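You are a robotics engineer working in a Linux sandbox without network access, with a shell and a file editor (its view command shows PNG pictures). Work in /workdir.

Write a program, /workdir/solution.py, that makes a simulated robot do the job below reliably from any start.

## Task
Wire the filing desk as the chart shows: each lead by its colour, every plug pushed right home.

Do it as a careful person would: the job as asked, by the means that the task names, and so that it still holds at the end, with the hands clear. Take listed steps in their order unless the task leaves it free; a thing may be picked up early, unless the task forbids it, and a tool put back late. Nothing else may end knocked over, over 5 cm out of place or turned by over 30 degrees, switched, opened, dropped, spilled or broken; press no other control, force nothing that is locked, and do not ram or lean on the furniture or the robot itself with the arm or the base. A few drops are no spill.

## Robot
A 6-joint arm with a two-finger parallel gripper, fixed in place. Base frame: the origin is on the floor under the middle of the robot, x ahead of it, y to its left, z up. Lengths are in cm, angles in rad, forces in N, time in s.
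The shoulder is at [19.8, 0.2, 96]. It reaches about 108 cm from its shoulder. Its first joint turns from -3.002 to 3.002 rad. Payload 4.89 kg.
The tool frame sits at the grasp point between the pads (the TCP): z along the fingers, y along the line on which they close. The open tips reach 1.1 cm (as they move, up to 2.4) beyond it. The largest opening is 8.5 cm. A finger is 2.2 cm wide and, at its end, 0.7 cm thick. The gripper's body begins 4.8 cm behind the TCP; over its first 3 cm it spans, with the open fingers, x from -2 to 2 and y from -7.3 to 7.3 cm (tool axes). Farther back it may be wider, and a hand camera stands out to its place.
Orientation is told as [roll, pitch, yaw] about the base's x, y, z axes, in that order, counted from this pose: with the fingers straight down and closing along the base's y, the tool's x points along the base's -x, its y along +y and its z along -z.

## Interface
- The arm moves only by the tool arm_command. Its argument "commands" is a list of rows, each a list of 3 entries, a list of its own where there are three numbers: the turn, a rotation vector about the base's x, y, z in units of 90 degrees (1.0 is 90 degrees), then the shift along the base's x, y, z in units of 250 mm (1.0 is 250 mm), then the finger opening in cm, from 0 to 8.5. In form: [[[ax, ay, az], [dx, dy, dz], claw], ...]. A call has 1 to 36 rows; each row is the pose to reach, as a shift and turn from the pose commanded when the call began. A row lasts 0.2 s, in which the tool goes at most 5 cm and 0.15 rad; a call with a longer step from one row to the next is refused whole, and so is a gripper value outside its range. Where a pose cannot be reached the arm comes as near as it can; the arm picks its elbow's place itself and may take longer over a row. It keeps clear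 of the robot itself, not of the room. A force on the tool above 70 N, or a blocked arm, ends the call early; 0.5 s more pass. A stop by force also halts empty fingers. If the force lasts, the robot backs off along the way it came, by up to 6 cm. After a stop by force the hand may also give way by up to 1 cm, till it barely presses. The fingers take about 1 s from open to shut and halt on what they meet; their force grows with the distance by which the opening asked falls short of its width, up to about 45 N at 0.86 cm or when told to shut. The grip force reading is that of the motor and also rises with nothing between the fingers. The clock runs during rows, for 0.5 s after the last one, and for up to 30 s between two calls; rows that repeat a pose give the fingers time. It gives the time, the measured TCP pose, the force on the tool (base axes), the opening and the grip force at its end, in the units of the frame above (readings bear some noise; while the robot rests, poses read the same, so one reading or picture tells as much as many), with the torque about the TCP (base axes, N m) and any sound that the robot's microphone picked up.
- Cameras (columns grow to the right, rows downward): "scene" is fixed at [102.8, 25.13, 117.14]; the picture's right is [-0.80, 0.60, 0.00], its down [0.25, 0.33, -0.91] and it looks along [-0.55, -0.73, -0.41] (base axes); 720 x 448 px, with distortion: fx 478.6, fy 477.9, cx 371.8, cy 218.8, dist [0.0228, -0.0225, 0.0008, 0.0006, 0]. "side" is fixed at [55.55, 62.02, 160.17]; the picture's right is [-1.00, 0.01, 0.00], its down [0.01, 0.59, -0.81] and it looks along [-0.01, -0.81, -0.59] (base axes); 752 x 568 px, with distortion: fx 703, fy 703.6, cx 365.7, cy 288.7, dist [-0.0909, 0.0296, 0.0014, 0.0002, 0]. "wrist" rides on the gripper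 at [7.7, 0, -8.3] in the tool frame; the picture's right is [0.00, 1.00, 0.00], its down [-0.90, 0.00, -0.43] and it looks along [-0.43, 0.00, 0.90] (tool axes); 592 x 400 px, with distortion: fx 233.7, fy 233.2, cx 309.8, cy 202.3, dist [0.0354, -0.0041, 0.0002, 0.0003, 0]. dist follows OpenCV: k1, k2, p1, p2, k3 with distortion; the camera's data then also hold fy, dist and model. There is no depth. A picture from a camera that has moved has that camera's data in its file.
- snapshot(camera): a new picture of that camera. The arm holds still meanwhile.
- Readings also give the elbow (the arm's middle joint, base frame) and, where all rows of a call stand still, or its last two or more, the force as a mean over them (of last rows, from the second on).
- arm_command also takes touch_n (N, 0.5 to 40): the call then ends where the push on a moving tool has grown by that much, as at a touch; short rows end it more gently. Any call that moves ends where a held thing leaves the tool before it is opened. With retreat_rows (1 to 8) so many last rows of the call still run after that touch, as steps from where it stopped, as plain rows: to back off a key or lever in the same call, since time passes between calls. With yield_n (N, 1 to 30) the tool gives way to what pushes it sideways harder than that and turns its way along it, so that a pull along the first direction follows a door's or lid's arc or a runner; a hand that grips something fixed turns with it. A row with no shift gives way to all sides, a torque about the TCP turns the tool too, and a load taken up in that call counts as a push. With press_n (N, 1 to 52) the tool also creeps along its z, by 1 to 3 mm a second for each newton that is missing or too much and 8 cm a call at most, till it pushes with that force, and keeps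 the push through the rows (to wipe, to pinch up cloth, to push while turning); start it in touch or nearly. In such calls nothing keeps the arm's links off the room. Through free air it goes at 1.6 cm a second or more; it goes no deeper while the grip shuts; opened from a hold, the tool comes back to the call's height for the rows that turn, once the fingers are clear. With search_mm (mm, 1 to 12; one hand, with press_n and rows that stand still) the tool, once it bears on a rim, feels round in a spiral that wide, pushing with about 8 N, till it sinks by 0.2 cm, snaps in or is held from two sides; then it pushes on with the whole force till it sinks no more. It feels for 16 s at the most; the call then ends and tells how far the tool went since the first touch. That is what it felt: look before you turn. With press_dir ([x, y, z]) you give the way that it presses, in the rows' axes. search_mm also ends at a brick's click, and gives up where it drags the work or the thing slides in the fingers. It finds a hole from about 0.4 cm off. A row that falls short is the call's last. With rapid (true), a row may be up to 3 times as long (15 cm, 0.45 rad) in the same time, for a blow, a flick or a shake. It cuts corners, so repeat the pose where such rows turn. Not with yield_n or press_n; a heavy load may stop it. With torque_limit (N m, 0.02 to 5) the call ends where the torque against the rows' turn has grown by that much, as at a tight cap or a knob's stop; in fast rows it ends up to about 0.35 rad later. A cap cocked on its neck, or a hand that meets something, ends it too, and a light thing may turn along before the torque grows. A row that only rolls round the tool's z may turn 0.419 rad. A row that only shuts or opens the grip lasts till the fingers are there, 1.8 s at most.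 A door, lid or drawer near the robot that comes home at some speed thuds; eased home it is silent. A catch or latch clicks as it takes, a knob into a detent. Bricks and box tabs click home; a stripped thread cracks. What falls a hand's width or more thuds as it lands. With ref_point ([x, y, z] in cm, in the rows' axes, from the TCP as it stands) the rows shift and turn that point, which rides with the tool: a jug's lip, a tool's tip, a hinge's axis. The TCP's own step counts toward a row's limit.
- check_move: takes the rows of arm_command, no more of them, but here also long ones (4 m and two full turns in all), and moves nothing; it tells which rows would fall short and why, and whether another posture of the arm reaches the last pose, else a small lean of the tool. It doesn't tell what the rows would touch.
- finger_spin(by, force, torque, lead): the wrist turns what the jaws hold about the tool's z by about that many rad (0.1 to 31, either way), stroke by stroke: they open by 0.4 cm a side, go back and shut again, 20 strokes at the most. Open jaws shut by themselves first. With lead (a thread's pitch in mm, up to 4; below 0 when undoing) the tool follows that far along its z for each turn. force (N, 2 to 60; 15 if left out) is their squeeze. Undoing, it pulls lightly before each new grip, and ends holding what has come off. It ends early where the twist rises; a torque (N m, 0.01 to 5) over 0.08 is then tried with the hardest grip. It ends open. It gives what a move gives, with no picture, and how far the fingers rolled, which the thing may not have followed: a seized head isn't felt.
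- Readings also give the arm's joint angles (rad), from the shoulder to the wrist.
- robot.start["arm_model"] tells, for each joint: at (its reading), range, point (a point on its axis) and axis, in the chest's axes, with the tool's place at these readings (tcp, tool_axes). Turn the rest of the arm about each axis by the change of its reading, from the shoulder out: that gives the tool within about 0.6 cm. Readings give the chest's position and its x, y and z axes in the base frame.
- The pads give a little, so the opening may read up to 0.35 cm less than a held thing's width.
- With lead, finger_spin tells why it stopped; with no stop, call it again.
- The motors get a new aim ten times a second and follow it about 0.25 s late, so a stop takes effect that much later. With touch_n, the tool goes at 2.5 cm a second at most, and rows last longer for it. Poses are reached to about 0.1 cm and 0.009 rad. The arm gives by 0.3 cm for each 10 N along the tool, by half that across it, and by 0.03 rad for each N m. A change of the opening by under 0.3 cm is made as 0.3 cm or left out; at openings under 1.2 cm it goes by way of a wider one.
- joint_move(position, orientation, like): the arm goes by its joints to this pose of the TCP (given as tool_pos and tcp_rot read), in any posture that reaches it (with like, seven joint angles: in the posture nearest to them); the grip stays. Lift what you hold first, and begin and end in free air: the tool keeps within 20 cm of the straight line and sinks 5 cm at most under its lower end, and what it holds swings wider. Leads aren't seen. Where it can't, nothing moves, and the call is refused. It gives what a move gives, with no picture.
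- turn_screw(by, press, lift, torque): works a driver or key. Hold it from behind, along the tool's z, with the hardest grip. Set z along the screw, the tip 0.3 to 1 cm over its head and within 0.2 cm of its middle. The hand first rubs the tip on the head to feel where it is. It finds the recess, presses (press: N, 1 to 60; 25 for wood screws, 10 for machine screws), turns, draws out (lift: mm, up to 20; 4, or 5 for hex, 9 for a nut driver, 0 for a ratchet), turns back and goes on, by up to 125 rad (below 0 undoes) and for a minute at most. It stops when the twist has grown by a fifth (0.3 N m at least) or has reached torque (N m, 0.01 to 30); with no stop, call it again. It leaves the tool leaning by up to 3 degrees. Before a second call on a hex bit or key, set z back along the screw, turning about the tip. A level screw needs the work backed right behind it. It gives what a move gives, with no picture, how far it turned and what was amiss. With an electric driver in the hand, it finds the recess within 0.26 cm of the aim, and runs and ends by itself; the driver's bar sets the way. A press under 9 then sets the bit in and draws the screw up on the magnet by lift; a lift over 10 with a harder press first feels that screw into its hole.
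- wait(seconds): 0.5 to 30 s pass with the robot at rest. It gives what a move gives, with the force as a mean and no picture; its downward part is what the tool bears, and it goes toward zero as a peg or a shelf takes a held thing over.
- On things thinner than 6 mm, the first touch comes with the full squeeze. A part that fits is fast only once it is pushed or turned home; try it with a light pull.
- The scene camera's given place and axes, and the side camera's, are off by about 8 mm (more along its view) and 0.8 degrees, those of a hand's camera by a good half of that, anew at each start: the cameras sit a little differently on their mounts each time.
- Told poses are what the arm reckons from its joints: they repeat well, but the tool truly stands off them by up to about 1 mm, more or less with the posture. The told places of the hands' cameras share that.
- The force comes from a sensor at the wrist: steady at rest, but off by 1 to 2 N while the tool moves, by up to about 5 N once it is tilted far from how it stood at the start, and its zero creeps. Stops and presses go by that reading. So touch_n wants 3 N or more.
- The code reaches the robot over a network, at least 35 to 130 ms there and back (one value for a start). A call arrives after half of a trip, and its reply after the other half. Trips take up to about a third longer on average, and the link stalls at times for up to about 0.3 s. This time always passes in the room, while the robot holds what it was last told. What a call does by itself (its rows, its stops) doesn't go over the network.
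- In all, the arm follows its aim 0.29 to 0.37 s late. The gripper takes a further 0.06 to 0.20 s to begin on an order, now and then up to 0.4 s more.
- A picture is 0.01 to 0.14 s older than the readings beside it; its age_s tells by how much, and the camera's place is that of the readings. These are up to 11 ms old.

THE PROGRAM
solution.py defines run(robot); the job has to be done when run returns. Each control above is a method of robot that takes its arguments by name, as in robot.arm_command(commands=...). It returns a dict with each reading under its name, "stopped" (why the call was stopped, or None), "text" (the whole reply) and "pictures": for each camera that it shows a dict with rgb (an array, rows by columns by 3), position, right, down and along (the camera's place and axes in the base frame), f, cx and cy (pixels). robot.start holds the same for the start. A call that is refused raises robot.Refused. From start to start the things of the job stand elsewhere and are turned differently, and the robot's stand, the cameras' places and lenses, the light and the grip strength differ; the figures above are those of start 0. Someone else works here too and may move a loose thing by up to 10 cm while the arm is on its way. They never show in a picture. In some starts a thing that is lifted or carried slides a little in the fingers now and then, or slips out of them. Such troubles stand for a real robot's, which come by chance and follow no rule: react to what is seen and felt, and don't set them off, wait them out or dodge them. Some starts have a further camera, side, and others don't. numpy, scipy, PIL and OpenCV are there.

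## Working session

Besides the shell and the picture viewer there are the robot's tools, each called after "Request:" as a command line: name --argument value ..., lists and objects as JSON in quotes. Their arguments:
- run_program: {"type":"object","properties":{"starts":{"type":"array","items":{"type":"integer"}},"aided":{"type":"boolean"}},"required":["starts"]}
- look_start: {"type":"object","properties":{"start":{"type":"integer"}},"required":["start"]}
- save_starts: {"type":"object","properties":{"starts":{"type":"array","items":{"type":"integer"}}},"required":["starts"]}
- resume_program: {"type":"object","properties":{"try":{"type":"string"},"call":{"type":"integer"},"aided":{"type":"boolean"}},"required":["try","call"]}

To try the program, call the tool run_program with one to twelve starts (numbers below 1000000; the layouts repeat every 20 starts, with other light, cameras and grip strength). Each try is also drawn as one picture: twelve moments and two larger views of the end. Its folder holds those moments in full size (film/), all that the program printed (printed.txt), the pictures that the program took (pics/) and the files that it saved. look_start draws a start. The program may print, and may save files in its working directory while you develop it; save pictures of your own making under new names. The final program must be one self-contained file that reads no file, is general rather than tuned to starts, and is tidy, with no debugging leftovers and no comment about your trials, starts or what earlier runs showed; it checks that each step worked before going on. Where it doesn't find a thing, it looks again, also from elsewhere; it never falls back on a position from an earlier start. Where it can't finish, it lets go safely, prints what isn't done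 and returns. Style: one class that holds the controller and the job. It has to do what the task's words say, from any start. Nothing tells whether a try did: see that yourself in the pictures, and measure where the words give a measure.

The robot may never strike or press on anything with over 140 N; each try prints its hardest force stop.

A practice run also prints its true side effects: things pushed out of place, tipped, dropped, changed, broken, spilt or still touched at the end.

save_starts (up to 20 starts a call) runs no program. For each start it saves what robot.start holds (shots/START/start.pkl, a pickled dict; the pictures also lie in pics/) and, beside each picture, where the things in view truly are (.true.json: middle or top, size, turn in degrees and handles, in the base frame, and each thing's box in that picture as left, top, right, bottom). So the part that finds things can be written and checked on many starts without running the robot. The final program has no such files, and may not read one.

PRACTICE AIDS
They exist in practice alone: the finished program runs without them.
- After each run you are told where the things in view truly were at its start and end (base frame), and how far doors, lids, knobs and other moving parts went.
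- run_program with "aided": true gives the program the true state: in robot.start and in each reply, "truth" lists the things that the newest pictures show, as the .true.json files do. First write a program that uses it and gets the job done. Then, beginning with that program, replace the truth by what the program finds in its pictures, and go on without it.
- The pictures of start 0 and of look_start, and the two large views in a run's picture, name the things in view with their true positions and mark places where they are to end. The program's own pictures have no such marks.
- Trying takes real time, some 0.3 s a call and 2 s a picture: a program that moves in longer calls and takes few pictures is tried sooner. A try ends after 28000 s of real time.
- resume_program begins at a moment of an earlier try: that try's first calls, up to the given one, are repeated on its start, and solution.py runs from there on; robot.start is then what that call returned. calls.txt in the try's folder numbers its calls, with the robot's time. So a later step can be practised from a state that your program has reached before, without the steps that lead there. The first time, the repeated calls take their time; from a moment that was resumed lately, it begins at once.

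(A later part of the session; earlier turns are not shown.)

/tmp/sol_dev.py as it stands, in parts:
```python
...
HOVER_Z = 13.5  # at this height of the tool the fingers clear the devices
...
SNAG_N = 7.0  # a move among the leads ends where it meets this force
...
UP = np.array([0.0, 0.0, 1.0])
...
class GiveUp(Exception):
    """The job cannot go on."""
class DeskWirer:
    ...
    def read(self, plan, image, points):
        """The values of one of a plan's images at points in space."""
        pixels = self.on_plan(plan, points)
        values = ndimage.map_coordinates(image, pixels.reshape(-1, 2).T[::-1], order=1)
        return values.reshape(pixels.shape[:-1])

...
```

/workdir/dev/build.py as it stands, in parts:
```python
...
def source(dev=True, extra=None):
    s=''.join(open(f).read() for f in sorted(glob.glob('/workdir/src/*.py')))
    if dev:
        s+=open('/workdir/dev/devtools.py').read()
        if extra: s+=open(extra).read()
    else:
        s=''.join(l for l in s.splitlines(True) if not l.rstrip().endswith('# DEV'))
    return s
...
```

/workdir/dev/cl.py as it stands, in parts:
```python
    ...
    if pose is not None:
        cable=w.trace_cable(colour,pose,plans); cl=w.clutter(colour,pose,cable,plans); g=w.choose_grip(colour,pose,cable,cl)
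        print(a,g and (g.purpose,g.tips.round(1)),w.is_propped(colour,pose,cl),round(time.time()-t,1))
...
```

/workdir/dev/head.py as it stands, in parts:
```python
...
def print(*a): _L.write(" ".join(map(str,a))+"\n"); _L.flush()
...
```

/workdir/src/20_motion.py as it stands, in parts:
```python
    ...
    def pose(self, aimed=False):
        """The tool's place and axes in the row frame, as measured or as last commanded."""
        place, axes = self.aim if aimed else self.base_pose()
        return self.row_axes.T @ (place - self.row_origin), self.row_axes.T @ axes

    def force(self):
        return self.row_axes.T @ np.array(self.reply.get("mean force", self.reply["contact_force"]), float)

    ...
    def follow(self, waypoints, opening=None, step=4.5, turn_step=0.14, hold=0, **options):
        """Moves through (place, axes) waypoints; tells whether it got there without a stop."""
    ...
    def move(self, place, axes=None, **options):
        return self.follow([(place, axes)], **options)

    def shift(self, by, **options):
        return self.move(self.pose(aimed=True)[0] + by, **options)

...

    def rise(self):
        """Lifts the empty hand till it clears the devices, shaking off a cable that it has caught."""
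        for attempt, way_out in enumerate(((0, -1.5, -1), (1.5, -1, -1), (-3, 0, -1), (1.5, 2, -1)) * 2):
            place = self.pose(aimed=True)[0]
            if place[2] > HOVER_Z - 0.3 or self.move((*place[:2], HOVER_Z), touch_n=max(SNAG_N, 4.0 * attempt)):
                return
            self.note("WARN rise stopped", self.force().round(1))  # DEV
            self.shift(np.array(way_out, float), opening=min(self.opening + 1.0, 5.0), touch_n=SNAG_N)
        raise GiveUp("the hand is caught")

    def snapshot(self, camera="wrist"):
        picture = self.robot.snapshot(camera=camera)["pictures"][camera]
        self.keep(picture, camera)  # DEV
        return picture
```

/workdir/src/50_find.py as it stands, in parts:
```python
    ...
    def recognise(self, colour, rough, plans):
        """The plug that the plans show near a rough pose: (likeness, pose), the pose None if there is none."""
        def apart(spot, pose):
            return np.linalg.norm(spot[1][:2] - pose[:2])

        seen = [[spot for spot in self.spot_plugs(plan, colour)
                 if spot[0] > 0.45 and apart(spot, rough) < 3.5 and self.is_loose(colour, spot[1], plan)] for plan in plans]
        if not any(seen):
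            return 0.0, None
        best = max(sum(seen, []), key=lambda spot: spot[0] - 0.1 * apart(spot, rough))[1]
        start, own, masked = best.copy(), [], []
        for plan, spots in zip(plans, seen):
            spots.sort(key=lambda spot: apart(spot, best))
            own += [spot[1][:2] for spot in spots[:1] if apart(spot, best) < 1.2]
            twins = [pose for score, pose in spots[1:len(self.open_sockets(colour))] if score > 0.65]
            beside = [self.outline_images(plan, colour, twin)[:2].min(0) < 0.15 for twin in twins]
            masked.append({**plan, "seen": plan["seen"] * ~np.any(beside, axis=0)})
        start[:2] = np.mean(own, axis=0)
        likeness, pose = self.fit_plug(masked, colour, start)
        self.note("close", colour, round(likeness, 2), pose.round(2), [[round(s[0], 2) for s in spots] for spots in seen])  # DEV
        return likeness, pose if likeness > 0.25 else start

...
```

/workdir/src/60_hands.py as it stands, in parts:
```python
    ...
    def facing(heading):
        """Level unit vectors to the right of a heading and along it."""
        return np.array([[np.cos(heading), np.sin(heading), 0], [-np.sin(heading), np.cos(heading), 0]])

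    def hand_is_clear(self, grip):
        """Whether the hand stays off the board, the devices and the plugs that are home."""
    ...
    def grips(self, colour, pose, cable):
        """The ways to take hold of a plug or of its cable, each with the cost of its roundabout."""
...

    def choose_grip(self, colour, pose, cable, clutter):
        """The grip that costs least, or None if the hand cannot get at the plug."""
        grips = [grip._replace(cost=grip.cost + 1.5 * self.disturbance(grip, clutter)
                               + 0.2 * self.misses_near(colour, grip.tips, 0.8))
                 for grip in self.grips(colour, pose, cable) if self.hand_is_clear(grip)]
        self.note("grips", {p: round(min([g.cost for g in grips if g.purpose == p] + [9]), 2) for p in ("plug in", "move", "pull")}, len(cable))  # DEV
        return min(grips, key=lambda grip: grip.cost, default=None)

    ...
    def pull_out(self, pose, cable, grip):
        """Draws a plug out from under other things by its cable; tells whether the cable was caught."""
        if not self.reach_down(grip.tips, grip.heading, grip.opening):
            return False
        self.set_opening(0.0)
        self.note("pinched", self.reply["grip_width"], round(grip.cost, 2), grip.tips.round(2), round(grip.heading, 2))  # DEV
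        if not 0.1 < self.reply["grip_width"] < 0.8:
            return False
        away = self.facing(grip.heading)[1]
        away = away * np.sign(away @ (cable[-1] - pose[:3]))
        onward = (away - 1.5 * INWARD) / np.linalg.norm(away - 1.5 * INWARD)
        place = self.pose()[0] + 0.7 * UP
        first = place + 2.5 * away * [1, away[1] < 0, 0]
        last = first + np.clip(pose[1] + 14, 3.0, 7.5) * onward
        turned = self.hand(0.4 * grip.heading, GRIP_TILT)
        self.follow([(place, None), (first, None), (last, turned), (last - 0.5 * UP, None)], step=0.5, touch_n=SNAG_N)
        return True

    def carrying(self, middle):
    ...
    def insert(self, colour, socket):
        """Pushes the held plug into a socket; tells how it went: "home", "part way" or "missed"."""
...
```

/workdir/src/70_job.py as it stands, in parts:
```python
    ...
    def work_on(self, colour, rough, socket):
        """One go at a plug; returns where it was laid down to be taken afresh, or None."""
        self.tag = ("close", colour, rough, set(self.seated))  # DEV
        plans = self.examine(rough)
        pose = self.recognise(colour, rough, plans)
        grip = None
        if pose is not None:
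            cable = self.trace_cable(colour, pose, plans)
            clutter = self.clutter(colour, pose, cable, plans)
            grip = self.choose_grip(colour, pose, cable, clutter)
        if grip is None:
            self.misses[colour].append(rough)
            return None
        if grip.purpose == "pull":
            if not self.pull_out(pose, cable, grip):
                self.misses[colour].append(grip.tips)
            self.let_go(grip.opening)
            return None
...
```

```bash
cd /workdir && cat > dev/ed.py <<'EOF'
def sub(f,a,b):
    f='/workdir/src/'+f; s=open(f).read(); assert s.count(a)==1,(f,a,s.count(a)); open(f,'w').write(s.replace(a,b))
def between(f,a,b,new):
    f='/workdir/src/'+f; s=open(f).read(); i=s.index(a); j=s.index(b,i) if b else len(s); open(f,'w').write(s[:i]+new+s[j:])
EOF
python3 - <<'EOF'
import sys; sys.path.insert(0,'/workdir/dev')
from ed import *
between('20_motion.py','    def rise(self)','    def snapshot','''    def give_way(self, otherwise):
        """A level step towards where a cable pulls the hand, or the given one if none does."""
        pull = self.force() * (1, 1, 0)
        return 2 * pull / np.linalg.norm(pull) if np.linalg.norm(pull) > 2 else otherwise

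    def rise(self):
        """Lifts the empty hand till it clears the devices, slipping out of a cable that it has caught."""
        for attempt in range(8):
            place = self.pose(aimed=True)[0]
            if place[2] > HOVER_Z - 0.3 or self.move((*place[:2], HOVER_Z), touch_n=max(SNAG_N, 3.5 * attempt)):
                return
            self.note("WARN rise stopped", self.force().round(1))  # DEV
            way_out = self.give_way(-2 * self.facing(2.4 * attempt)[1]) - UP
            self.shift(way_out, opening=min(self.opening + 1.0, 4.0), touch_n=SNAG_N)
        raise GiveUp("the hand is caught")

''')
sub('60_hands.py','''        self.follow([(place, None), (first, None), (last, turned), (last - 0.5 * UP, None)], step=0.5, touch_n=SNAG_N)
        return True
''','''        if not self.follow([(place, None), (first, None), (last, turned), (last - 0.5 * UP, None)], step=0.5, touch_n=SNAG_N):
            self.shift(self.give_way(0.0), touch_n=SNAG_N)
        return True
''')
sub('60_hands.py','''    def choose_grip(self, colour, pose, cable, clutter):
        """The grip that costs least, or None if the hand cannot get at the plug."""
''','''    def choose_grip(self, colour, pose, cable, clutter, by_cable):
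        """The grip that costs least, or None if the hand cannot get at the plug."""
''')
sub('60_hands.py','''for grip in self.grips(colour, pose, cable) if self.hand_is_clear(grip)]''','''for grip in self.grips(colour, pose, cable)
                 if (grip.purpose == "pull" or not by_cable) and self.hand_is_clear(grip)]''')
sub('70_job.py','''        pose = self.recognise(colour, rough, plans)
''','''        likeness, pose = self.recognise(colour, rough, plans)
''')
sub('70_job.py','''self.choose_grip(colour, pose, cable, clutter)''','''self.choose_grip(colour, pose, cable, clutter, by_cable=likeness < 0.3)''')
sub('50_find.py','''return likeness, pose if likeness > 0.25 else start''','''return likeness, pose if likeness > 0.3 else start''')
EOF
sed -i 's/g=w.choose_grip(colour,pose,cable,cl)/g=w.choose_grip(colour,pose,cable,cl,lk<0.3)/' dev/cl.py
python3 dev/build.py && python3 dev/cl.py 017_start111 316 | tail -2; grep -h review runs/017*/log.txt | sed 's/.*review //' | awk '{n=$1" "$2" "$3; sub(/ [0-9.-]+$/,"",n); print}' | python3 -c "
import sys,re,collections,numpy as np
D=collections.defaultdict(list)
for l in sys.stdin:
    m=re.match(r'(.*) (\S+) \[(.*)\]',l); v=[float(m.group(2))]+list(map(float,m.group(3).split()))
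    if v[0]>0.22: D[m.group(1)].append(v)
for k,v in D.items():
    v=np.array(v); print(f'{k:25}',len(v),'like',v[:,0].min(),v[:,0].max(),'dy',np.sort(v[:,2]))
"
```

```text
grips {'plug in': np.float64(1.99), 'move': np.float64(6.81), 'pull': np.float64(0.4)} 18
316 ('pull', array([  7.7, -15.8,   0.2])) False 0.5
line modem NET            10 like 0.56 0.62 dy [-0.07 -0.06 -0.05 -0.03 -0.03 -0.02 -0.01 -0.01 -0.01 -0.  ]
line modem POWER          9 like 0.5 0.6 dy [-0.1  -0.08 -0.05 -0.05 -0.04 -0.04 -0.03 -0.03 -0.02]
power unit A              10 like 0.43 0.54 dy [-0.06 -0.04 -0.04 -0.03 -0.02 -0.01 -0.01  0.01  0.01  0.03]
power unit B              9 like 0.55 0.6 dy [-0.1  -0.06 -0.06 -0.05 -0.04 -0.02 -0.01 -0.    0.05]
power unit C              10 like 0.53 0.6 dy [-0.15 -0.1  -0.08 -0.06 -0.04 -0.04 -0.04 -0.04 -0.02 -0.02]
slip printer DATA         8 like 0.26 0.64 dy [-0.1  -0.05 -0.03 -0.02 -0.02  0.01  0.01  0.51]
slip printer POWER        10 like 0.58 0.61 dy [-0.11 -0.07 -0.06 -0.06 -0.04 -0.04 -0.03 -0.03 -0.02 -0.01]
filing computer PRINT     10 like 0.43 0.61 dy [-0.12 -0.12 -0.09 -0.08 -0.07 -0.06 -0.06 -0.05 -0.04 -0.02]
filing computer POWER     10 like 0.5 0.58 dy [-0.05 -0.02 -0.02 -0.01 -0.    0.01  0.02  0.07  0.08  0.09]
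filing computer NET       10 like 0.55 0.6 dy [-0.07 -0.06 -0.06 -0.06 -0.05 -0.04 -0.04 -0.03 -0.02 -0.  ]
filing computer BACKUP    9 like 0.61 0.63 dy [-0.03 -0.02 -0.02 -0.01 -0.01 -0.   -0.    0.01  0.04]
filing computer SIGN      9 like 0.55 0.6 dy [-0.04 -0.04 -0.03 -0.03 -0.03 -0.02 -0.02  0.    0.03]
signing unit DATA         9 like 0.56 0.62 dy [-0.04 -0.04 -0.02 -0.01 -0.01 -0.01  0.02  0.02  0.03]
backup drive DATA         9 like 0.57 0.6 dy [-0.07 -0.05 -0.04 -0.02 -0.02 -0.02 -0.01 -0.01 -0.  ]
```

Request:
run_program --starts '[112,113,114,115,116,117,118,119,120,121,122,124]'

```text
start 112: the program ran to its end; ended at 832 s after 548 calls; force stops 0; side effects: none; picture: runs/018_start112/film.png
truly, at the start (base frame, cm): green lead middle [11.8, 70.1, 72.8]; green plug middle [19.2, 76.3, 73.0], turned -69.0 degrees; green plug middle [21.5, 70.3, 73.0], turned -69.0 degrees; purple lead middle [0.9, 71.6, 72.7]; purple plug middle [6.6, 78.9, 73.0], turned -54.0 degrees; purple plug middle [9.5, 74.8, 73.0], turned -54.0 degrees; white lead middle [22.5, 61.5, 72.8]; white plug middle [26.8, 69.8, 73.0], turned -44.0 degrees; white plug middle [30.7, 66.0, 73.0], turned -44.0 degrees; yellow lead middle [48.4, 29.4, 72.7]; yellow plug middle [50.2, 43.5, 73.1], turned -46.0 degrees; yellow plug middle [62.6, 30.5, 73.1], turned -46.0 degrees; red lead middle [37.9, 41.9, 72.8]; red plug middle [41.7, 50.3, 73.1], turned -40.0 degrees; red plug middle [45.6, 46.9, 73.1], turned -40.0 degrees; black lead middle [28.5, 54.1, 72.8]
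truly, at the end (base frame, cm): green lead middle [21.5, 71.8, 74.6]; green plug middle [19.2, 84.4, 76.2], turned -45.0 degrees; green plug middle [33.9, 69.6, 76.3], turned -45.0 degrees; purple lead middle [22.2, 69.3, 74.5]; purple plug middle [25.2, 78.4, 76.3], turned -45.0 degrees; purple plug middle [30.6, 73.0, 76.3], turned -45.0 degrees; white lead middle [37.6, 54.7, 75.0]; white plug middle [37.3, 66.2, 76.3], turned -45.0 degrees; white plug middle [49.1, 54.5, 76.3], turned -46.0 degrees; yellow lead middle [50.3, 42.3, 74.7]; yellow plug middle [44.3, 59.6, 76.3], turned -44.0 degrees; yellow plug middle [67.7, 36.1, 76.3], turned -46.0 degrees; red lead middle [52.5, 39.9, 74.4]; red plug middle [52.8, 50.8, 76.3], turned -45.0 degrees; red plug middle [63.2, 40.4, 76.3], turned -46.0 degrees; black lead middle [43.6, 49.0, 74.7]

start 113: the program ran to its end; ended at 1017 s after 691 calls; force stops 0; side effects: none; picture: runs/018_start113/film.png
truly, at the start (base frame, cm): green lead middle [8.0, 67.7, 72.8]; green plug middle [10.8, 77.1, 73.0], turned -36.0 degrees; green plug middle [16.0, 73.2, 73.0], turned -36.0 degrees; purple lead middle [2.3, 78.5, 72.8]; purple plug middle [4.2, 87.5, 73.0], turned -28.0 degrees; purple plug middle [8.6, 85.2, 73.0], turned -28.0 degrees; white lead middle [20.3, 60.0, 72.8]; white plug middle [24.4, 68.4, 73.0], turned -43.0 degrees; white plug middle [28.4, 64.7, 73.0], turned -43.0 degrees; yellow lead middle [44.3, 35.1, 72.7]; yellow plug middle [45.7, 49.3, 73.1], turned -45.0 degrees; yellow plug middle [58.5, 36.6, 73.1], turned -45.0 degrees; red lead middle [28.6, 40.7, 73.0]; red plug middle [33.0, 49.0, 73.1], turned -44.0 degrees; red plug middle [36.7, 45.2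, 73.1], turned -43.0 degrees; black lead middle [32.8, 46.3, 72.8]
truly, at the end (base frame, cm): green lead middle [14.4, 71.8, 74.7]; green plug middle [12.1, 84.4, 76.3], turned -45.0 degrees; green plug middle [26.9, 69.6, 76.3], turned -45.0 degrees; purple lead middle [15.1, 69.3, 74.5]; purple plug middle [18.1, 78.4, 76.3], turned -45.0 degrees; purple plug middle [23.5, 73.0, 76.3], turned -45.0 degrees; white lead middle [30.6, 54.8, 74.7]; white plug middle [30.3, 66.2, 76.3], turned -45.0 degrees; white plug middle [42.0, 54.5, 76.3], turned -45.0 degrees; yellow lead middle [43.4, 42.2, 74.8]; yellow plug middle [37.2, 59.6, 76.3], turned -44.0 degrees; yellow plug middle [60.7, 36.1, 76.3], turned -45.0 degrees; red lead middle [48.0, 39.0, 74.6]; red plug middle [45.7, 50.8, 76.3], turned -43.0 degrees; red plug middle [56.2, 40.3, 76.3], turned -43.0 degrees; black lead middle [36.5, 49.1, 74.4]

start 114: the program ran to its end; ended at 895 s after 607 calls; force stops 0; side effects: none; picture: runs/018_start114/film.png
truly, at the start (base frame, cm): green lead middle [46.1, 44.8, 72.7]; green plug middle [54.8, 49.1, 73.0], turned -83.0 degrees; green plug middle [55.6, 42.7, 73.0], turned -83.0 degrees; purple lead middle [48.7, 60.5, 72.8]; purple plug middle [56.1, 66.1, 73.0], turned -69.0 degrees; purple plug middle [57.9, 61.4, 73.0], turned -69.0 degrees; white lead middle [59.6, 47.8, 73.1]; white plug middle [67.0, 51.3, 73.0], turned -85.0 degrees; white plug middle [67.4, 45.8, 73.0], turned -86.0 degrees; yellow lead middle [53.3, -1.2, 72.7]; yellow plug middle [63.4, 8.4, 73.1], turned -85.0 degrees; yellow plug middle [65.1, -9.5, 73.1], turned -85.0 degrees; red lead middle [56.2, 19.1, 72.8]; red plug middle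 [65.1, 21.4, 73.1], turned -92.0 degrees; red plug middle [65.0, 16.2, 73.1], turned -92.0 degrees; black lead middle [48.3, 29.1, 72.7]
truly, at the end (base frame, cm): green lead middle [61.6, 48.7, 74.8]; green plug middle [68.2, 60.9, 76.3], turned -86.0 degrees; green plug middle [68.2, 40.2, 76.2], turned -90.0 degrees; purple lead middle [59.7, 48.3, 74.5]; purple plug middle [68.3, 52.6, 76.2], turned -90.0 degrees; purple plug middle [68.2, 45.0, 76.2], turned -90.0 degrees; white lead middle [61.0, 26.3, 75.0]; white plug middle [68.3, 35.4, 76.3], turned -90.0 degrees; white plug middle [68.3, 18.8, 76.3], turned -90.0 degrees; yellow lead middle [60.5, 8.8, 74.3]; yellow plug middle [68.5, 25.8, 76.3], turned -90.0 degrees; yellow plug middle [68.4, -7.4, 76.3], turned -90.0 degrees; red lead middle [60.4, 7.1, 74.4]; red plug middle [68.3, 13.6, 76.3], turned -90.0 degrees; red plug middle [68.2, -1.2, 76.3], turned -92.0 degrees; black lead middle [60.6, 18.7, 74.6]

start 115: the program ran to its end; ended at 834 s after 541 calls; force stops 0; side effects: none; picture: runs/018_start115/film.png
truly, at the start (base frame, cm): green lead middle [15.3, 65.4, 72.7]; green plug middle [18.6, 74.5, 73.0], turned -40.0 degrees; green plug middle [23.6, 70.3, 73.0], turned -40.0 degrees; purple lead middle [10.0, 82.9, 72.8]; purple plug middle [12.7, 91.7, 73.0], turned -33.0 degrees; purple plug middle [16.9, 89.0, 73.0], turned -33.0 degrees; white lead middle [24.5, 65.2, 72.8]; white plug middle [29.8, 72.9, 73.0], turned -52.0 degrees; white plug middle [33.2, 68.6, 73.0], turned -52.0 degrees; yellow lead middle [57.4, 31.7, 72.7]; yellow plug middle [57.6, 45.9, 73.1], turned -40.0 degrees; yellow plug middle [71.4, 34.3, 73.1], turned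 -40.0 degrees; red lead middle [39.9, 50.4, 72.8]; red plug middle [47.5, 55.8, 73.1], turned -71.0 degrees; red plug middle [49.1, 50.8, 73.1], turned -71.0 degrees; black lead middle [31.8, 50.9, 72.9]
truly, at the end (base frame, cm): green lead middle [25.2, 75.4, 74.7]; green plug middle [22.7, 87.9, 76.3], turned -45.0 degrees; green plug middle [37.5, 73.2, 76.3], turned -45.0 degrees; purple lead middle [25.5, 73.0, 74.6]; purple plug middle [28.7, 81.9, 76.3], turned -45.0 degrees; purple plug middle [34.1, 76.6, 76.3], turned -45.0 degrees; white lead middle [41.2, 58.3, 74.9]; white plug middle [40.9, 69.8, 76.3], turned -45.0 degrees; white plug middle [52.6, 58.0, 76.3], turned -45.0 degrees; yellow lead middle [54.2, 45.5, 74.4]; yellow plug middle [47.8, 63.1, 76.3], turned -45.0 degrees; yellow plug middle [71.3, 39.7, 76.3], turned -45.0 degrees; red lead middle [55.6, 43.8, 74.4]; red plug middle [56.3, 54.4, 76.3], turned -45.0 degrees; red plug middle [66.8, 43.9, 76.3], turned -46.0 degrees; black lead middle [47.2, 52.5, 74.7]

start 116: the program ran to its end; ended at 845 s after 558 calls; force stops 0; side effects: none; picture: runs/018_start116/film.png
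truly, at the start (base frame, cm): green lead middle [65.8, 39.1, 72.8]; green plug middle [75.8, 39.7, 73.0], turned -111.0 degrees; green plug middle [73.4, 33.6, 73.0], turned -111.0 degrees; purple lead middle [59.5, 45.5, 72.8]; purple plug middle [68.4, 48.0, 73.0], turned -91.0 degrees; purple plug middle [68.4, 43.0, 73.0], turned -90.0 degrees; white lead middle [64.3, 26.7, 72.8]; white plug middle [73.2, 29.5, 73.0], turned -90.0 degrees; white plug middle [73.2, 24.0, 73.0], turned -90.0 degrees; yellow lead middle [60.4, -7.2, 72.7]; yellow plug middle [74.0, -3.1, 73.1], turned -112.0 degrees; yellow plug middle [67.1, -19.8, 73.1], turned -112.0 degrees; red lead middle [64.3, 4.9, 72.8]; red plug middle [73.5, 6.1, 73.1], turned -98.0 degrees; red plug middle [72.8, 1.0, 73.1], turned -98.0 degrees; black lead middle [65.6, 17.2, 72.8]
truly, at the end (base frame, cm): green lead middle [71.0, 35.4, 74.8]; green plug middle [78.2, 46.1, 76.3], turned -90.0 degrees; green plug middle [78.2, 25.2, 76.3], turned -90.0 degrees; purple lead middle [69.7, 33.5, 74.6]; purple plug middle [78.2, 37.6, 76.3], turned -90.0 degrees; purple plug middle [78.2, 30.0, 76.3], turned -90.0 degrees; white lead middle [70.4, 12.1, 74.7]; white plug middle [78.2, 20.4, 76.3], turned -90.0 degrees; white plug middle [78.2, 3.8, 76.3], turned -90.0 degrees; yellow lead middle [70.5, -5.5, 74.9]; yellow plug middle [78.4, 10.8, 76.3], turned -90.0 degrees; yellow plug middle [78.4, -22.4, 76.3], turned -90.0 degrees; red lead middle [70.3, -9.0, 74.4]; red plug middle [78.3, -1.4, 76.3], turned -90.0 degrees; red plug middle [78.3, -16.2, 76.3], turned -90.0 degrees; black lead middle [70.5, 3.9, 74.6]

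start 117: the program ran to its end; ended at 792 s after 526 calls; force stops 0; side effects: none; picture: runs/018_start117/film.png
truly, at the start (base frame, cm): green lead middle [31.5, 60.6, 72.8]; green plug middle [33.4, 70.2, 73.0], turned -31.0 degrees; green plug middle [39.0, 66.8, 73.0], turned -31.0 degrees; purple lead middle [19.7, 64.4, 72.8]; purple plug middle [21.6, 73.4, 73.0], turned -28.0 degrees; purple plug middle [26.0, 71.0, 73.0], turned -28.0 degrees; white lead middle [39.5, 53.2, 72.8]; white plug middle [45.1, 60.8, 73.0], turned -54.0 degrees; white plug middle [48.4, 56.4, 73.0], turned -54.0 degrees; yellow lead middle [54.9, 34.7, 72.7]; yellow plug middle [56.8, 48.8, 73.1], turned -47.0 degrees; yellow plug middle [69.2, 35.7, 73.1], turned -46.0 degrees; red lead middle [50.8, 30.9, 73.1]; red plug middle [52.7, 39.6, 73.2], turned -33.0 degrees; red plug middle [58.1, 37.3, 73.1], turned -35.0 degrees; black lead middle [51.2, 40.1, 72.9]
truly, at the end (base frame, cm): green lead middle [35.6, 64.8, 74.7]; green plug middle [33.3, 77.3, 76.3], turned -45.0 degrees; green plug middle [48.1, 62.6, 76.3], turned -45.0 degrees; purple lead middle [36.3, 62.3, 74.5]; purple plug middle [39.3, 71.3, 76.3], turned -45.0 degrees; purple plug middle [44.7, 65.9, 76.3], turned -45.0 degrees; white lead middle [51.8, 47.7, 74.8]; white plug middle [51.5, 59.2, 76.3], turned -45.0 degrees; white plug middle [63.2, 47.4, 76.3], turned -46.0 degrees; yellow lead middle [64.4, 35.6, 74.4]; yellow plug middle [58.4, 52.5, 76.3], turned -45.0 degrees; yellow plug middle [81.9, 29.0, 76.3], turned -45.0 degrees; red lead middle [67.0, 32.6, 74.4]; red plug middle [66.9, 43.7, 76.3], turned -45.0 degrees; red plug middle [77.4, 33.3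, 76.3], turned -45.0 degrees; black lead middle [57.7, 42.0, 74.6]

start 118: the program ran to its end; ended at 867 s after 547 calls; force stops 0; side effects: none; picture: runs/018_start118/film.png
truly, at the start (base frame, cm): green lead middle [18.4, 62.9, 72.8]; green plug middle [25.6, 69.5, 73.0], turned -67.0 degrees; green plug middle [28.1, 63.5, 73.0], turned -67.0 degrees; purple lead middle [15.4, 69.7, 72.8]; purple plug middle [19.9, 77.7, 73.0], turned -45.0 degrees; purple plug middle [23.4, 74.2, 73.0], turned -45.0 degrees; white lead middle [27.2, 52.2, 72.8]; white plug middle [33.4, 59.2, 73.0], turned -58.0 degrees; white plug middle [36.3, 54.6, 73.0], turned -58.0 degrees; yellow lead middle [57.1, 18.8, 72.7]; yellow plug middle [54.4, 32.8, 73.1], turned -28.0 degrees; yellow plug middle [70.3, 24.3, 73.1], turned -28.0 degrees; red lead middle [46.5, 35.6, 72.8]; red plug middle [50.7, 43.8, 73.1], turned -43.0 degrees; red plug middle [54.5, 40.3, 73.1], turned -43.0 degrees; black lead middle [37.5, 46.1, 72.8]
truly, at the end (base frame, cm): green lead middle [28.5, 64.8, 74.8]; green plug middle [26.2, 77.3, 76.3], turned -45.0 degrees; green plug middle [41.0, 62.6, 76.3], turned -45.0 degrees; purple lead middle [29.2, 62.3, 74.5]; purple plug middle [32.2, 71.3, 76.3], turned -45.0 degrees; purple plug middle [37.6, 66.0, 76.3], turned -45.0 degrees; white lead middle [44.8, 47.7, 74.7]; white plug middle [44.4, 59.2, 76.3], turned -45.0 degrees; white plug middle [56.2, 47.4, 76.3], turned -45.0 degrees; yellow lead middle [57.3, 35.3, 74.9]; yellow plug middle [51.4, 52.5, 76.3], turned -44.0 degrees; yellow plug middle [74.8, 29.1, 76.3], turned -45.0 degrees; red lead middle [59.5, 32.8, 74.4]; red plug middle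 [59.9, 43.7, 76.3], turned -45.0 degrees; red plug middle [70.3, 33.3, 76.3], turned -45.0 degrees; black lead middle [50.7, 42.0, 74.6]

start 119: the program ran to its end; ended at 810 s after 509 calls; force stops 0; side effects: none; picture: runs/018_start119/film.png
truly, at the start (base frame, cm): green lead middle [62.4, -19.7, 72.8]; green plug middle [70.2, -25.5, 73.0], turned -147.0 degrees; green plug middle [64.8, -29.1, 73.0], turned -147.0 degrees; purple lead middle [59.0, -12.6, 72.9]; purple plug middle [68.1, -12.2, 73.0], turned -104.0 degrees; purple plug middle [67.1, -17.2, 73.1], turned -104.0 degrees; white lead middle [54.3, -34.7, 72.8]; white plug middle [62.6, -38.3, 73.0], turned -125.0 degrees; white plug middle [59.4, -42.8, 73.0], turned -125.0 degrees; yellow lead middle [16.9, -58.2, 72.7]; yellow plug middle [30.5, -54.1, 73.1], turned -113.0 degrees; yellow plug middle [23.6, -70.8, 73.1], turned -113.0 degrees; red lead middle [32.3, -46.8, 72.8]; red plug middle [41.5, -47.5, 73.1], turned -110.0 degrees; red plug middle [39.7, -52.4, 73.1], turned -110.0 degrees; black lead middle [42.4, -34.5, 72.8]
truly, at the end (base frame, cm): green lead middle [64.8, -28.6, 74.7]; green plug middle [77.3, -26.3, 76.3], turned -135.0 degrees; green plug middle [62.6, -41.0, 76.3], turned -135.0 degrees; purple lead middle [62.1, -29.4, 74.5]; purple plug middle [71.3, -32.3, 76.3], turned -135.0 degrees; purple plug middle [65.9, -37.7, 76.3], turned -135.0 degrees; white lead middle [48.0, -44.5, 74.7]; white plug middle [59.1, -44.5, 76.3], turned -134.0 degrees; white plug middle [47.4, -56.2, 76.3], turned -135.0 degrees; yellow lead middle [35.3, -57.4, 74.9]; yellow plug middle [52.5, -51.4, 76.3], turned -134.0 degrees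; yellow plug middle [29.0, -74.8, 76.3], turned -135.0 degrees; red lead middle [32.7, -59.6, 74.4]; red plug middle [43.7, -59.9, 76.3], turned -135.0 degrees; red plug middle [33.3, -70.3, 76.3], turned -135.0 degrees; black lead middle [42.0, -50.7, 74.5]

start 120: the program ran to its end; ended at 822 s after 529 calls; force stops 0; side effects: none; picture: runs/018_start120/film.png
truly, at the start (base frame, cm): green lead middle [61.6, -20.5, 72.8]; green plug middle [68.8, -27.0, 73.0], turned -151.0 degrees; green plug middle [63.2, -30.1, 73.1], turned -153.0 degrees; purple lead middle [78.9, -12.9, 72.8]; purple plug middle [83.9, -20.7, 73.0], turned -163.0 degrees; purple plug middle [79.1, -22.1, 73.0], turned -163.0 degrees; white lead middle [64.6, -30.6, 72.8]; white plug middle [71.5, -36.9, 73.0], turned -150.0 degrees; white plug middle [66.8, -39.7, 73.0], turned -150.0 degrees; yellow lead middle [22.5, -51.2, 72.1]; yellow plug middle [36.5, -53.2, 73.1], turned -137.0 degrees; yellow plug middle [23.3, -65.4, 73.1], turned -137.0 degrees; red lead middle [41.5, -47.9, 72.8]; red plug middle [48.8, -53.6, 73.1], turned -144.0 degrees; red plug middle [44.6, -56.7, 73.1], turned -144.0 degrees; black lead middle [51.7, -41.7, 72.8]
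truly, at the end (base frame, cm): green lead middle [68.5, -32.2, 74.4]; green plug middle [80.9, -29.8, 76.3], turned -135.0 degrees; green plug middle [66.1, -44.6, 76.3], turned -135.0 degrees; purple lead middle [65.9, -32.6, 74.6]; purple plug middle [74.9, -35.8, 76.3], turned -135.0 degrees; purple plug middle [69.5, -41.2, 76.3], turned -135.0 degrees; white lead middle [51.3, -48.4, 74.5]; white plug middle [62.7, -48.0, 76.3], turned -134.0 degrees; white plug middle [50.9, -59.7, 76.3], turned -135.0 degrees; yellow lead middle [38.9, -60.9, 74.9]; yellow plug middle [56.0, -54.9, 76.3], turned -135.0 degrees; yellow plug middle [32.6, -78.4, 76.3], turned -135.0 degrees; red lead middle [36.3, -63.1, 74.4]; red plug middle [47.3, -63.4, 76.3], turned -134.0 degrees; red plug middle [36.8, -73.9, 76.3], turned -135.0 degrees; black lead middle [45.5, -54.3, 74.5]

start 121: the program ran to its end; ended at 873 s after 592 calls; force stops 0; side effects: none; picture: runs/018_start121/film.png
truly, at the start (base frame, cm): green lead middle [37.4, 43.8, 72.9]; green plug middle [40.0, 53.2, 73.0], turned -35.0 degrees; green plug middle [45.4, 49.4, 73.1], turned -35.0 degrees; purple lead middle [39.6, 57.2, 72.8]; purple plug middle [45.2, 64.1, 73.0], turned -49.0 degrees; purple plug middle [48.5, 60.3, 73.0], turned -49.0 degrees; white lead middle [45.0, 48.1, 72.8]; white plug middle [50.0, 56.1, 73.0], turned -49.0 degrees; white plug middle [53.6, 51.9, 73.0], turned -49.0 degrees; yellow lead middle [71.1, 18.5, 72.7]; yellow plug middle [74.6, 32.3, 73.1], turned -53.0 degrees; yellow plug middle [85.4, 17.8, 73.1], turned -53.0 degrees; red lead middle [44.3, 35.5, 72.9]; red plug middle [51.9, 40.8, 73.1], turned -72.0 degrees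; red plug middle [53.6, 35.8, 73.1], turned -71.0 degrees; black lead middle [51.8, 38.3, 72.8]
truly, at the end (base frame, cm): green lead middle [42.6, 57.6, 74.9]; green plug middle [40.4, 70.2, 76.3], turned -42.0 degrees; green plug middle [55.2, 55.5, 76.3], turned -45.0 degrees; purple lead middle [42.5, 56.2, 74.4]; purple plug middle [46.4, 64.2, 76.3], turned -45.0 degrees; purple plug middle [51.8, 58.9, 76.3], turned -45.0 degrees; white lead middle [58.9, 40.8, 74.4]; white plug middle [58.6, 52.1, 76.3], turned -45.0 degrees; white plug middle [70.3, 40.3, 76.3], turned -45.0 degrees; yellow lead middle [71.9, 28.4, 74.1]; yellow plug middle [65.5, 45.4, 76.3], turned -45.0 degrees; yellow plug middle [89.0, 22.0, 76.3], turned -45.0 degrees; red lead middle [74.0, 25.5, 74.4]; red plug middle [74.0, 36.7, 76.3], turned -45.0 degrees; red plug middle [84.5, 26.2, 76.3], turned -46.0 degrees; black lead middle [65.0, 34.9, 74.4]

start 122: the program ran to its end; ended at 803 s after 580 calls; force stops 0; side effects: none; picture: runs/018_start122/film.png
truly, at the start (base frame, cm): green lead middle [24.0, 77.2, 72.8]; green plug middle [27.1, 86.4, 73.0], turned -38.0 degrees; green plug middle [32.2, 82.4, 73.0], turned -38.0 degrees; purple lead middle [11.9, 89.5, 72.8]; purple plug middle [20.1, 93.8, 73.0], turned -78.0 degrees; purple plug middle [21.1, 88.9, 73.0], turned -78.0 degrees; white lead middle [33.6, 68.4, 72.8]; white plug middle [36.1, 77.5, 73.0], turned -33.0 degrees; white plug middle [40.7, 74.5, 73.0], turned -33.0 degrees; yellow lead middle [52.6, 31.9, 72.4]; yellow plug middle [49.8, 45.9, 73.1], turned -28.0 degrees; yellow plug middle [65.7, 37.4, 73.1], turned -28.0 degrees; red lead middle [46.4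, 47.1, 72.8]; red plug middle [48.0, 56.0, 73.1], turned -23.0 degrees; red plug middle [52.8, 54.0, 73.1], turned -23.0 degrees; black lead middle [41.5, 59.4, 72.8]
truly, at the end (base frame, cm): green lead middle [28.6, 79.0, 74.5]; green plug middle [26.2, 91.5, 76.2], turned -45.0 degrees; green plug middle [41.0, 76.7, 76.3], turned -46.0 degrees; purple lead middle [29.0, 76.6, 74.5]; purple plug middle [32.3, 85.5, 76.3], turned -45.0 degrees; purple plug middle [37.6, 80.1, 76.3], turned -45.0 degrees; white lead middle [44.8, 61.8, 74.7]; white plug middle [44.4, 73.3, 76.3], turned -45.0 degrees; white plug middle [56.2, 61.6, 76.3], turned -45.0 degrees; yellow lead middle [57.3, 49.5, 74.9]; yellow plug middle [51.4, 66.6, 76.3], turned -45.0 degrees; yellow plug middle [74.8, 43.2, 76.3], turned -45.0 degrees; red lead middle [59.5, 47.1, 74.4]; red plug middle [59.9, 57.9, 76.3], turned -45.0 degrees; red plug middle [70.3, 47.4, 76.3], turned -45.0 degrees; black lead middle [50.7, 56.1, 74.6]

start 124: the program ran to its end; ended at 988 s after 612 calls; force stops 0; side effects: none; picture: runs/018_start124/film.png
truly, at the start (base frame, cm): green lead middle [65.3, -13.8, 72.9]; green plug middle [75.0, -16.1, 73.0], turned -119.0 degrees; green plug middle [71.5, -20.7, 73.1], turned -117.0 degrees; purple lead middle [72.1, 0.2, 72.7]; purple plug middle [75.9, -8.3, 73.0], turned -172.0 degrees; purple plug middle [70.9, -9.0, 73.0], turned -172.0 degrees; white lead middle [69.1, -19.5, 72.8]; white plug middle [76.4, -25.5, 73.0], turned -149.0 degrees; white plug middle [71.6, -28.3, 73.0], turned -143.0 degrees; yellow lead middle [32.5, -44.5, 72.8]; yellow plug middle [47.1, -41.1, 73.2], turned -113.0 degrees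; yellow plug middle [38.0, -56.9, 73.1], turned -114.0 degrees; red lead middle [44.1, -38.7, 72.8]; red plug middle [51.5, -44.1, 73.1], turned -144.0 degrees; red plug middle [47.5, -47.4, 73.1], turned -141.0 degrees; black lead middle [51.5, -30.9, 72.8]
truly, at the end (base frame, cm): green lead middle [72.0, -21.5, 74.4]; green plug middle [84.3, -19.2, 76.3], turned -133.0 degrees; green plug middle [69.6, -34.0, 76.3], turned -135.0 degrees; purple lead middle [69.3, -22.2, 74.6]; purple plug middle [78.4, -25.2, 76.3], turned -135.0 degrees; purple plug middle [73.0, -30.6, 76.3], turned -135.0 degrees; white lead middle [54.9, -37.7, 74.4]; white plug middle [66.2, -37.4, 76.3], turned -135.0 degrees; white plug middle [54.5, -49.1, 76.3], turned -135.0 degrees; yellow lead middle [42.3, -50.4, 74.9]; yellow plug middle [59.5, -44.3, 76.3], turned -134.0 degrees; yellow plug middle [36.1, -67.8, 76.3], turned -135.0 degrees; red lead middle [40.1, -52.2, 74.3]; red plug middle [50.8, -52.8, 76.3], turned -133.0 degrees; red plug middle [40.4, -63.2, 76.3], turned -138.0 degrees; black lead middle [49.2, -43.6, 74.5]
```

```bash
cd /workdir && python3 dev/lg.py $(cd runs; ls -d 018*) | grep -v -E "^ +[0-9.]+ c[0-9]+ (lay down|pinched)" | cut -c1-150; for d in runs/018*; do cat $d/printed.txt | head -5; done
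```

```text
== 018_start112
  ok: red red
 150.9 c116 close yellow 0.64 [50.88 -8.41 0.69 -0.02 0.03 0.01]
 168.8 c122 PLUG yellow filing computer NET False
  ok: yellow yellow black black white white green green purple purple orange orange
end 832.3
== 018_start113
  ok: red red
 148.0 c116 close black 0.54 [45.41 -3.43 0.58 0.13 0. -0. ]
 165.7 c122 PLUG black power unit A False
  ok: black black white white green green
 479.2 c340 close purple 0.68 [-2.97 -3.17 0.57 0.3 -0. 0.03]
 497.3 c346 PLUG purple filing computer BACKUP False
  ok: purple purple
 606.8 c418 close yellow 0.63 [48.62 -2.38 0.63 -0. 0. 0.01]
 624.7 c424 PLUG yellow filing computer NET False
  ok: yellow
 681.3 c466 close yellow 0.69 [64.77 -3.79 0.62 -0.64 -0. 0. ]
 697.1 c473 PLUG yellow line modem NET False
 703.8 c481 close yellow 0.7 [65.28 -2.75 0.65 -0.74 0. 0. ]
 719.6 c488 PLUG yellow line modem NET False
 726.5 c496 close yellow 0.68 [64.92 -2.34 0.7 -0.74 0.03 0.02]
 742.0 c503 PLUG yellow line modem NET False
 746.2 c507 review line modem NET 0.2 [-0.1 2.13 0.07]
 746.2 c507 review line modem POWER 0.19 [0.14 2.12 -0.04] (none)
 748.1 c509 review power unit B 0.25 [0.14 2.1 -0.04]
 765.4 c528 close orange 0.68 [70.46 -15.11 0.59 -0.13 -0. 0. ]
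 776.0 c535 gripped orange 1.21 plug in 0.0 [70.38 -15.71 0.38] 2.4
 802.8 c550 push 0 0 [0.07 0.13 -0.01] [3. -5.2 0.8] [0.08 0.62 -0. ] [1.5 -16.8 3.5] 0.13 [1.1 -34.5 6.3] True
 808.6 c553 PLUG orange power unit B True
  ok: orange
 863.2 c591 close yellow 0.68 [64.36 -2.75 0.65 -0.74 0.01 -0. ]
 879.9 c598 PLUG yellow line modem NET False
 886.8 c606 close yellow 0.6 [62.48 -4.49 0.68 -0.71 0.01 0.03]
 898.2 c614 gripped yellow 1.48 plug in 1.36 [61.7 -5.4 0.41] 2.7
 907.3 c617 WARN released [66. -9.4 7.6] 1.48 stopped in row 4: the force on the tool changed by as much as was asked; the commanded pose no
 915.1 c620 WARN rise stopped [-1.8 2.5 -1.4]
 919.4 c622 PLUG yellow line modem NET False
 926.4 c630 close yellow 0.66 [66.02 -7.79 0.65 -0.75 0.02 -0. ]
 935.5 c634 gripped yellow 1.48 move 0.29 [66.76 -6.98 0.44] 2.7
 961.4 c648 close yellow 0.68 [67. -6.93 0.69 -0.59 0.01 -0. ]
 972.8 c656 gripped yellow 1.48 plug in 0.18 [66.45 -8.01 0.45] 2.4
 995.6 c673 push 0 0 [0.01 0.24 0.04] [1.2 -3.5 -0.1] [0.04 0.81 0.06] [0.9 -19.4 6.5] 0.29 [1.1 -33.1 5.8] True
1001.5 c676 PLUG yellow line modem NET True
end 1017.2
== 018_start114
  ok: green
 89.0 c73 close green 0.68 [17.96 -13.75 0.5 -0.89 -0. -0.01]
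 102.2 c81 gripped green 1.84 plug in 0.27 [16.89 -14.81 0.38] 2.6
 120.4 c89 push 0 0 [-0.05 -0.02 -0.01] [0.1 -6.1 2.3] [-0.08 -0.02 -0.02] [0.5 -19.1 5. ] -0.82 [0.5 -19.1 5. ] False
 127.5 c96 push 0 -0.17 [-0.08 0.01 0.02] [0.6 -4.4 2.7] [-0.08 0.01 0.03] [2. -19.3 4.9] -0.79 [2. -19.3 4.9] False
 134.0 c102 push 0 0.17 [-0. -0. -0.01] [0.2 -7.4 1. ] [0.02 -0. 0. ] [1.5 -16.6 3.7] -0.8 [1.5 -16.6 3.7] False
 141.1 c109 push 0.17 0 [0. -0.02 -0.01] [0.4 -6.9 1.3] [-0.01 -0.02 -0.01] [2.8 -18.7 4.3] -0.82 [2.8 -18.7 4.3] False
 153.4 c121 push -0.17 0 [0.01 0.18 0.01] [1.1 -3.5 2.3] [0.1 0.93 0.03] [3.8 -18.1 4.7] 0.15 [4.9 -24.8 5.5] True
 159.8 c124 PLUG green filing computer SIGN True
  ok: red red yellow yellow black black
 497.8 c358 close white 0.61 [15.27 -2.17 0.77 0.09 0.02 0.25]
 509.6 c366 gripped white 1.73 plug in 0.0 [15.33 -2.77 0.68] 2.9
 519.8 c369 WARN released [21.5 -8.8 8. ] 1.68 stopped in row 4: the force on the tool changed by as much as was asked; the commanded pose n
 528.6 c372 PLUG white slip printer DATA False
 535.1 c380 close white 0.61 [19.08 -6.87 0.69 0.04 0.01 -0.09]
 553.7 c386 PLUG white slip printer DATA False
  ok: white white purple purple orange orange
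end 894.8
== 018_start115
  ok: red red yellow yellow black black white white green green purple purple orange orange
end 834.0
== 018_start116
  ok: red
 90.8 c74 close red 0.66 [45.49 -8.84 0.63 0.92 -0.01 -0.04]
 99.7 c78 gripped red 1.2 move 0.26 [45.09 -8.54 0.43] 2.4
 126.0 c92 close red 0.67 [44.82 -8.28 0.63 0.76 0.01 -0.03]
 138.9 c100 gripped red 1.2 plug in 0.15 [45.53 -9.26 0.42] 2.0999999999999996
 158.6 c112 push 0 0 [0.01 0.21 0.01] [0.4 -4.1 0.7] [0.04 0.88 -0.01] [2.2 -18.5 3.9] 0.1 [0.8 -24.6 4.5] True
 165.0 c115 PLUG red slip printer POWER True
  ok: black black white white green green purple purple
 610.1 c408 close yellow 0.63 [49.14 -5.64 0.65 -0.4 -0. -0.02]
 628.9 c414 PLUG yellow filing computer NET False
  ok: yellow yellow orange orange
end 845.3
== 018_start117
  ok: red red yellow yellow black black white white green green purple purple orange orange
end 791.9
== 018_start118
  ok: red red black black white white green green
 487.2 c317 close purple 0.55 [0.15 -5.52 0.62 -0. 0.01 -0.08]
 506.2 c323 PLUG purple filing computer BACKUP False
  ok: purple purple
 624.8 c396 close yellow 0.58 [51.61 -12.95 0.63 0.33 0.01 0. ]
 642.3 c402 PLUG yellow filing computer NET False
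  ok: yellow yellow orange orange
end 867.0
== 018_start119
  ok: red red black black white white green green purple purple yellow yellow orange orange
end 810.4
== 018_start120
  ok: red red black black white white green green purple purple yellow yellow orange orange
 788.2 c505 review power unit A 0.34 [-0.1 -0.06 0.03]
 811.9 c524 shove black power unit A 0.05 [-1.4 -33. 7.3] 0.8 True
end 822.0
== 018_start121
  ok: yellow yellow red
 200.6 c153 close red 0.66 [38.94 -15.72 0.8 1.56 0.08 -0.15]
 209.4 c157 gripped red 1.21 plug in 0.0 [39.54 -15.72 0.63] 2.4
 240.9 c171 close red 0.68 [44.55 -5.45 0.73 0. -0.08 -0.07]
 252.3 c179 gripped red 1.21 plug in 0.0 [44.55 -6.05 0.65] 2.4
 271.0 c192 push 0 0 [-0.04 0.15 0.01] [0.5 -3.7 0.9] [-0.02 0.94 0. ] [-0.7 -16.8 3.2] 0.13 [-1. -26.4 5.1] True
 276.6 c195 PLUG red slip printer POWER True
 295.7 c212 close black 0.54 [36.92 -6.55 0.61 0.5 0. 0.03]
 314.4 c218 PLUG black power unit A False
  ok: black black white white green
 575.9 c387 close green 0.71 [29.03 -10.01 0.89 -1.45 -0.13 0.15]
 584.8 c391 gripped green 1.76 move 0.33 [30.11 -9.87 0.68] 2.9
 613.8 c405 close green 0.67 [20.87 -8.08 0.63 -0.02 0.02 -0.04]
 625.5 c413 gripped green 1.67 plug in 0.0 [20.86 -8.68 0.51] 2.9
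 643.3 c425 push 0 0 [0. 0.04 0.02] [0.4 -3.8 1.1] [-0. 0.8 0.02] [-0.8 -19.2 4.2] -0.0 [0.5 -24.9 7.4] True
 649.1 c428 PLUG green filing computer SIGN True
  ok: purple purple orange orange
end 873.0
== 018_start122
  ok: red red black black white white green green purple purple yellow yellow orange orange
end 803.1
== 018_start124
  ok: red red black black white white green
 438.1 c289 close green 0.68 [28.45 -8.99 1.21 -1.2 -0.15 0.08]
 447.0 c293 gripped green 1.72 move 0.25 [28.36 -9.03 1.15] 2.9
 476.0 c307 close green 0.66 [20.87 -7.89 0.55 -0.13 0. 0.01]
 487.5 c314 gripped green 1.68 plug in 0.0 [20.79 -8.49 0.38] 2.9
 506.8 c326 push 0 0 [-0. -0.02 0.01] [-1.3 -5.2 1.5] [-0.02 0.3 0.02] [-1.1 -16.7 4.3] -0.09 [1.4 -32. 6.7] True
 513.1 c329 PLUG green filing computer SIGN True
  ok: purple purple
 641.4 c405 close yellow 0.65 [52.63 -9.66 0.77 -0.36 -0.09 0.04]
 658.6 c412 PLUG yellow filing computer NET False
 665.7 c420 close yellow 0.67 [51.12 -13.45 1.02 -0.26 0.11 0.1 ]
 673.8 c424 gripped yellow 1.56 plug in 0.03 [50.97 -14.03 0.78] 2.7
 707.3 c438 close yellow 0.68 [36.8 -5.52 0.71 -0.02 -0.05 0.01]
 718.8 c445 gripped yellow 1.48 plug in 0.0 [36.79 -6.12 0.57] 2.7
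 740.4 c460 push 0 0 [-0.01 0.29 0.05] [-1.8 -4.1 2.6] [-0.01 0.8 0.05] [-1.3 -16.8 5.7] -0.03 [0. -33. 7.] True
 746.4 c463 PLUG yellow filing computer NET True
 754.2 c471 close yellow 0.66 [59.25 -7.62 0.71 -0.27 -0.01 0.02]
 772.7 c477 PLUG yellow line modem NET False
  ok: yellow orange orange
 935.4 c575 review power unit A 0.35 [-0.06 -0.08 0. ]
 939.3 c579 review filing computer POWER 0.35 [0.02 -0. -0.01]
 958.4 c594 shove black power unit A 0.03 [-1.1 -32. 6.8] 0.8 True
 979.0 c607 shove black filing computer POWER -0.01 [1.1 -31.4 7.2] 0.8 True
end 988.4
```

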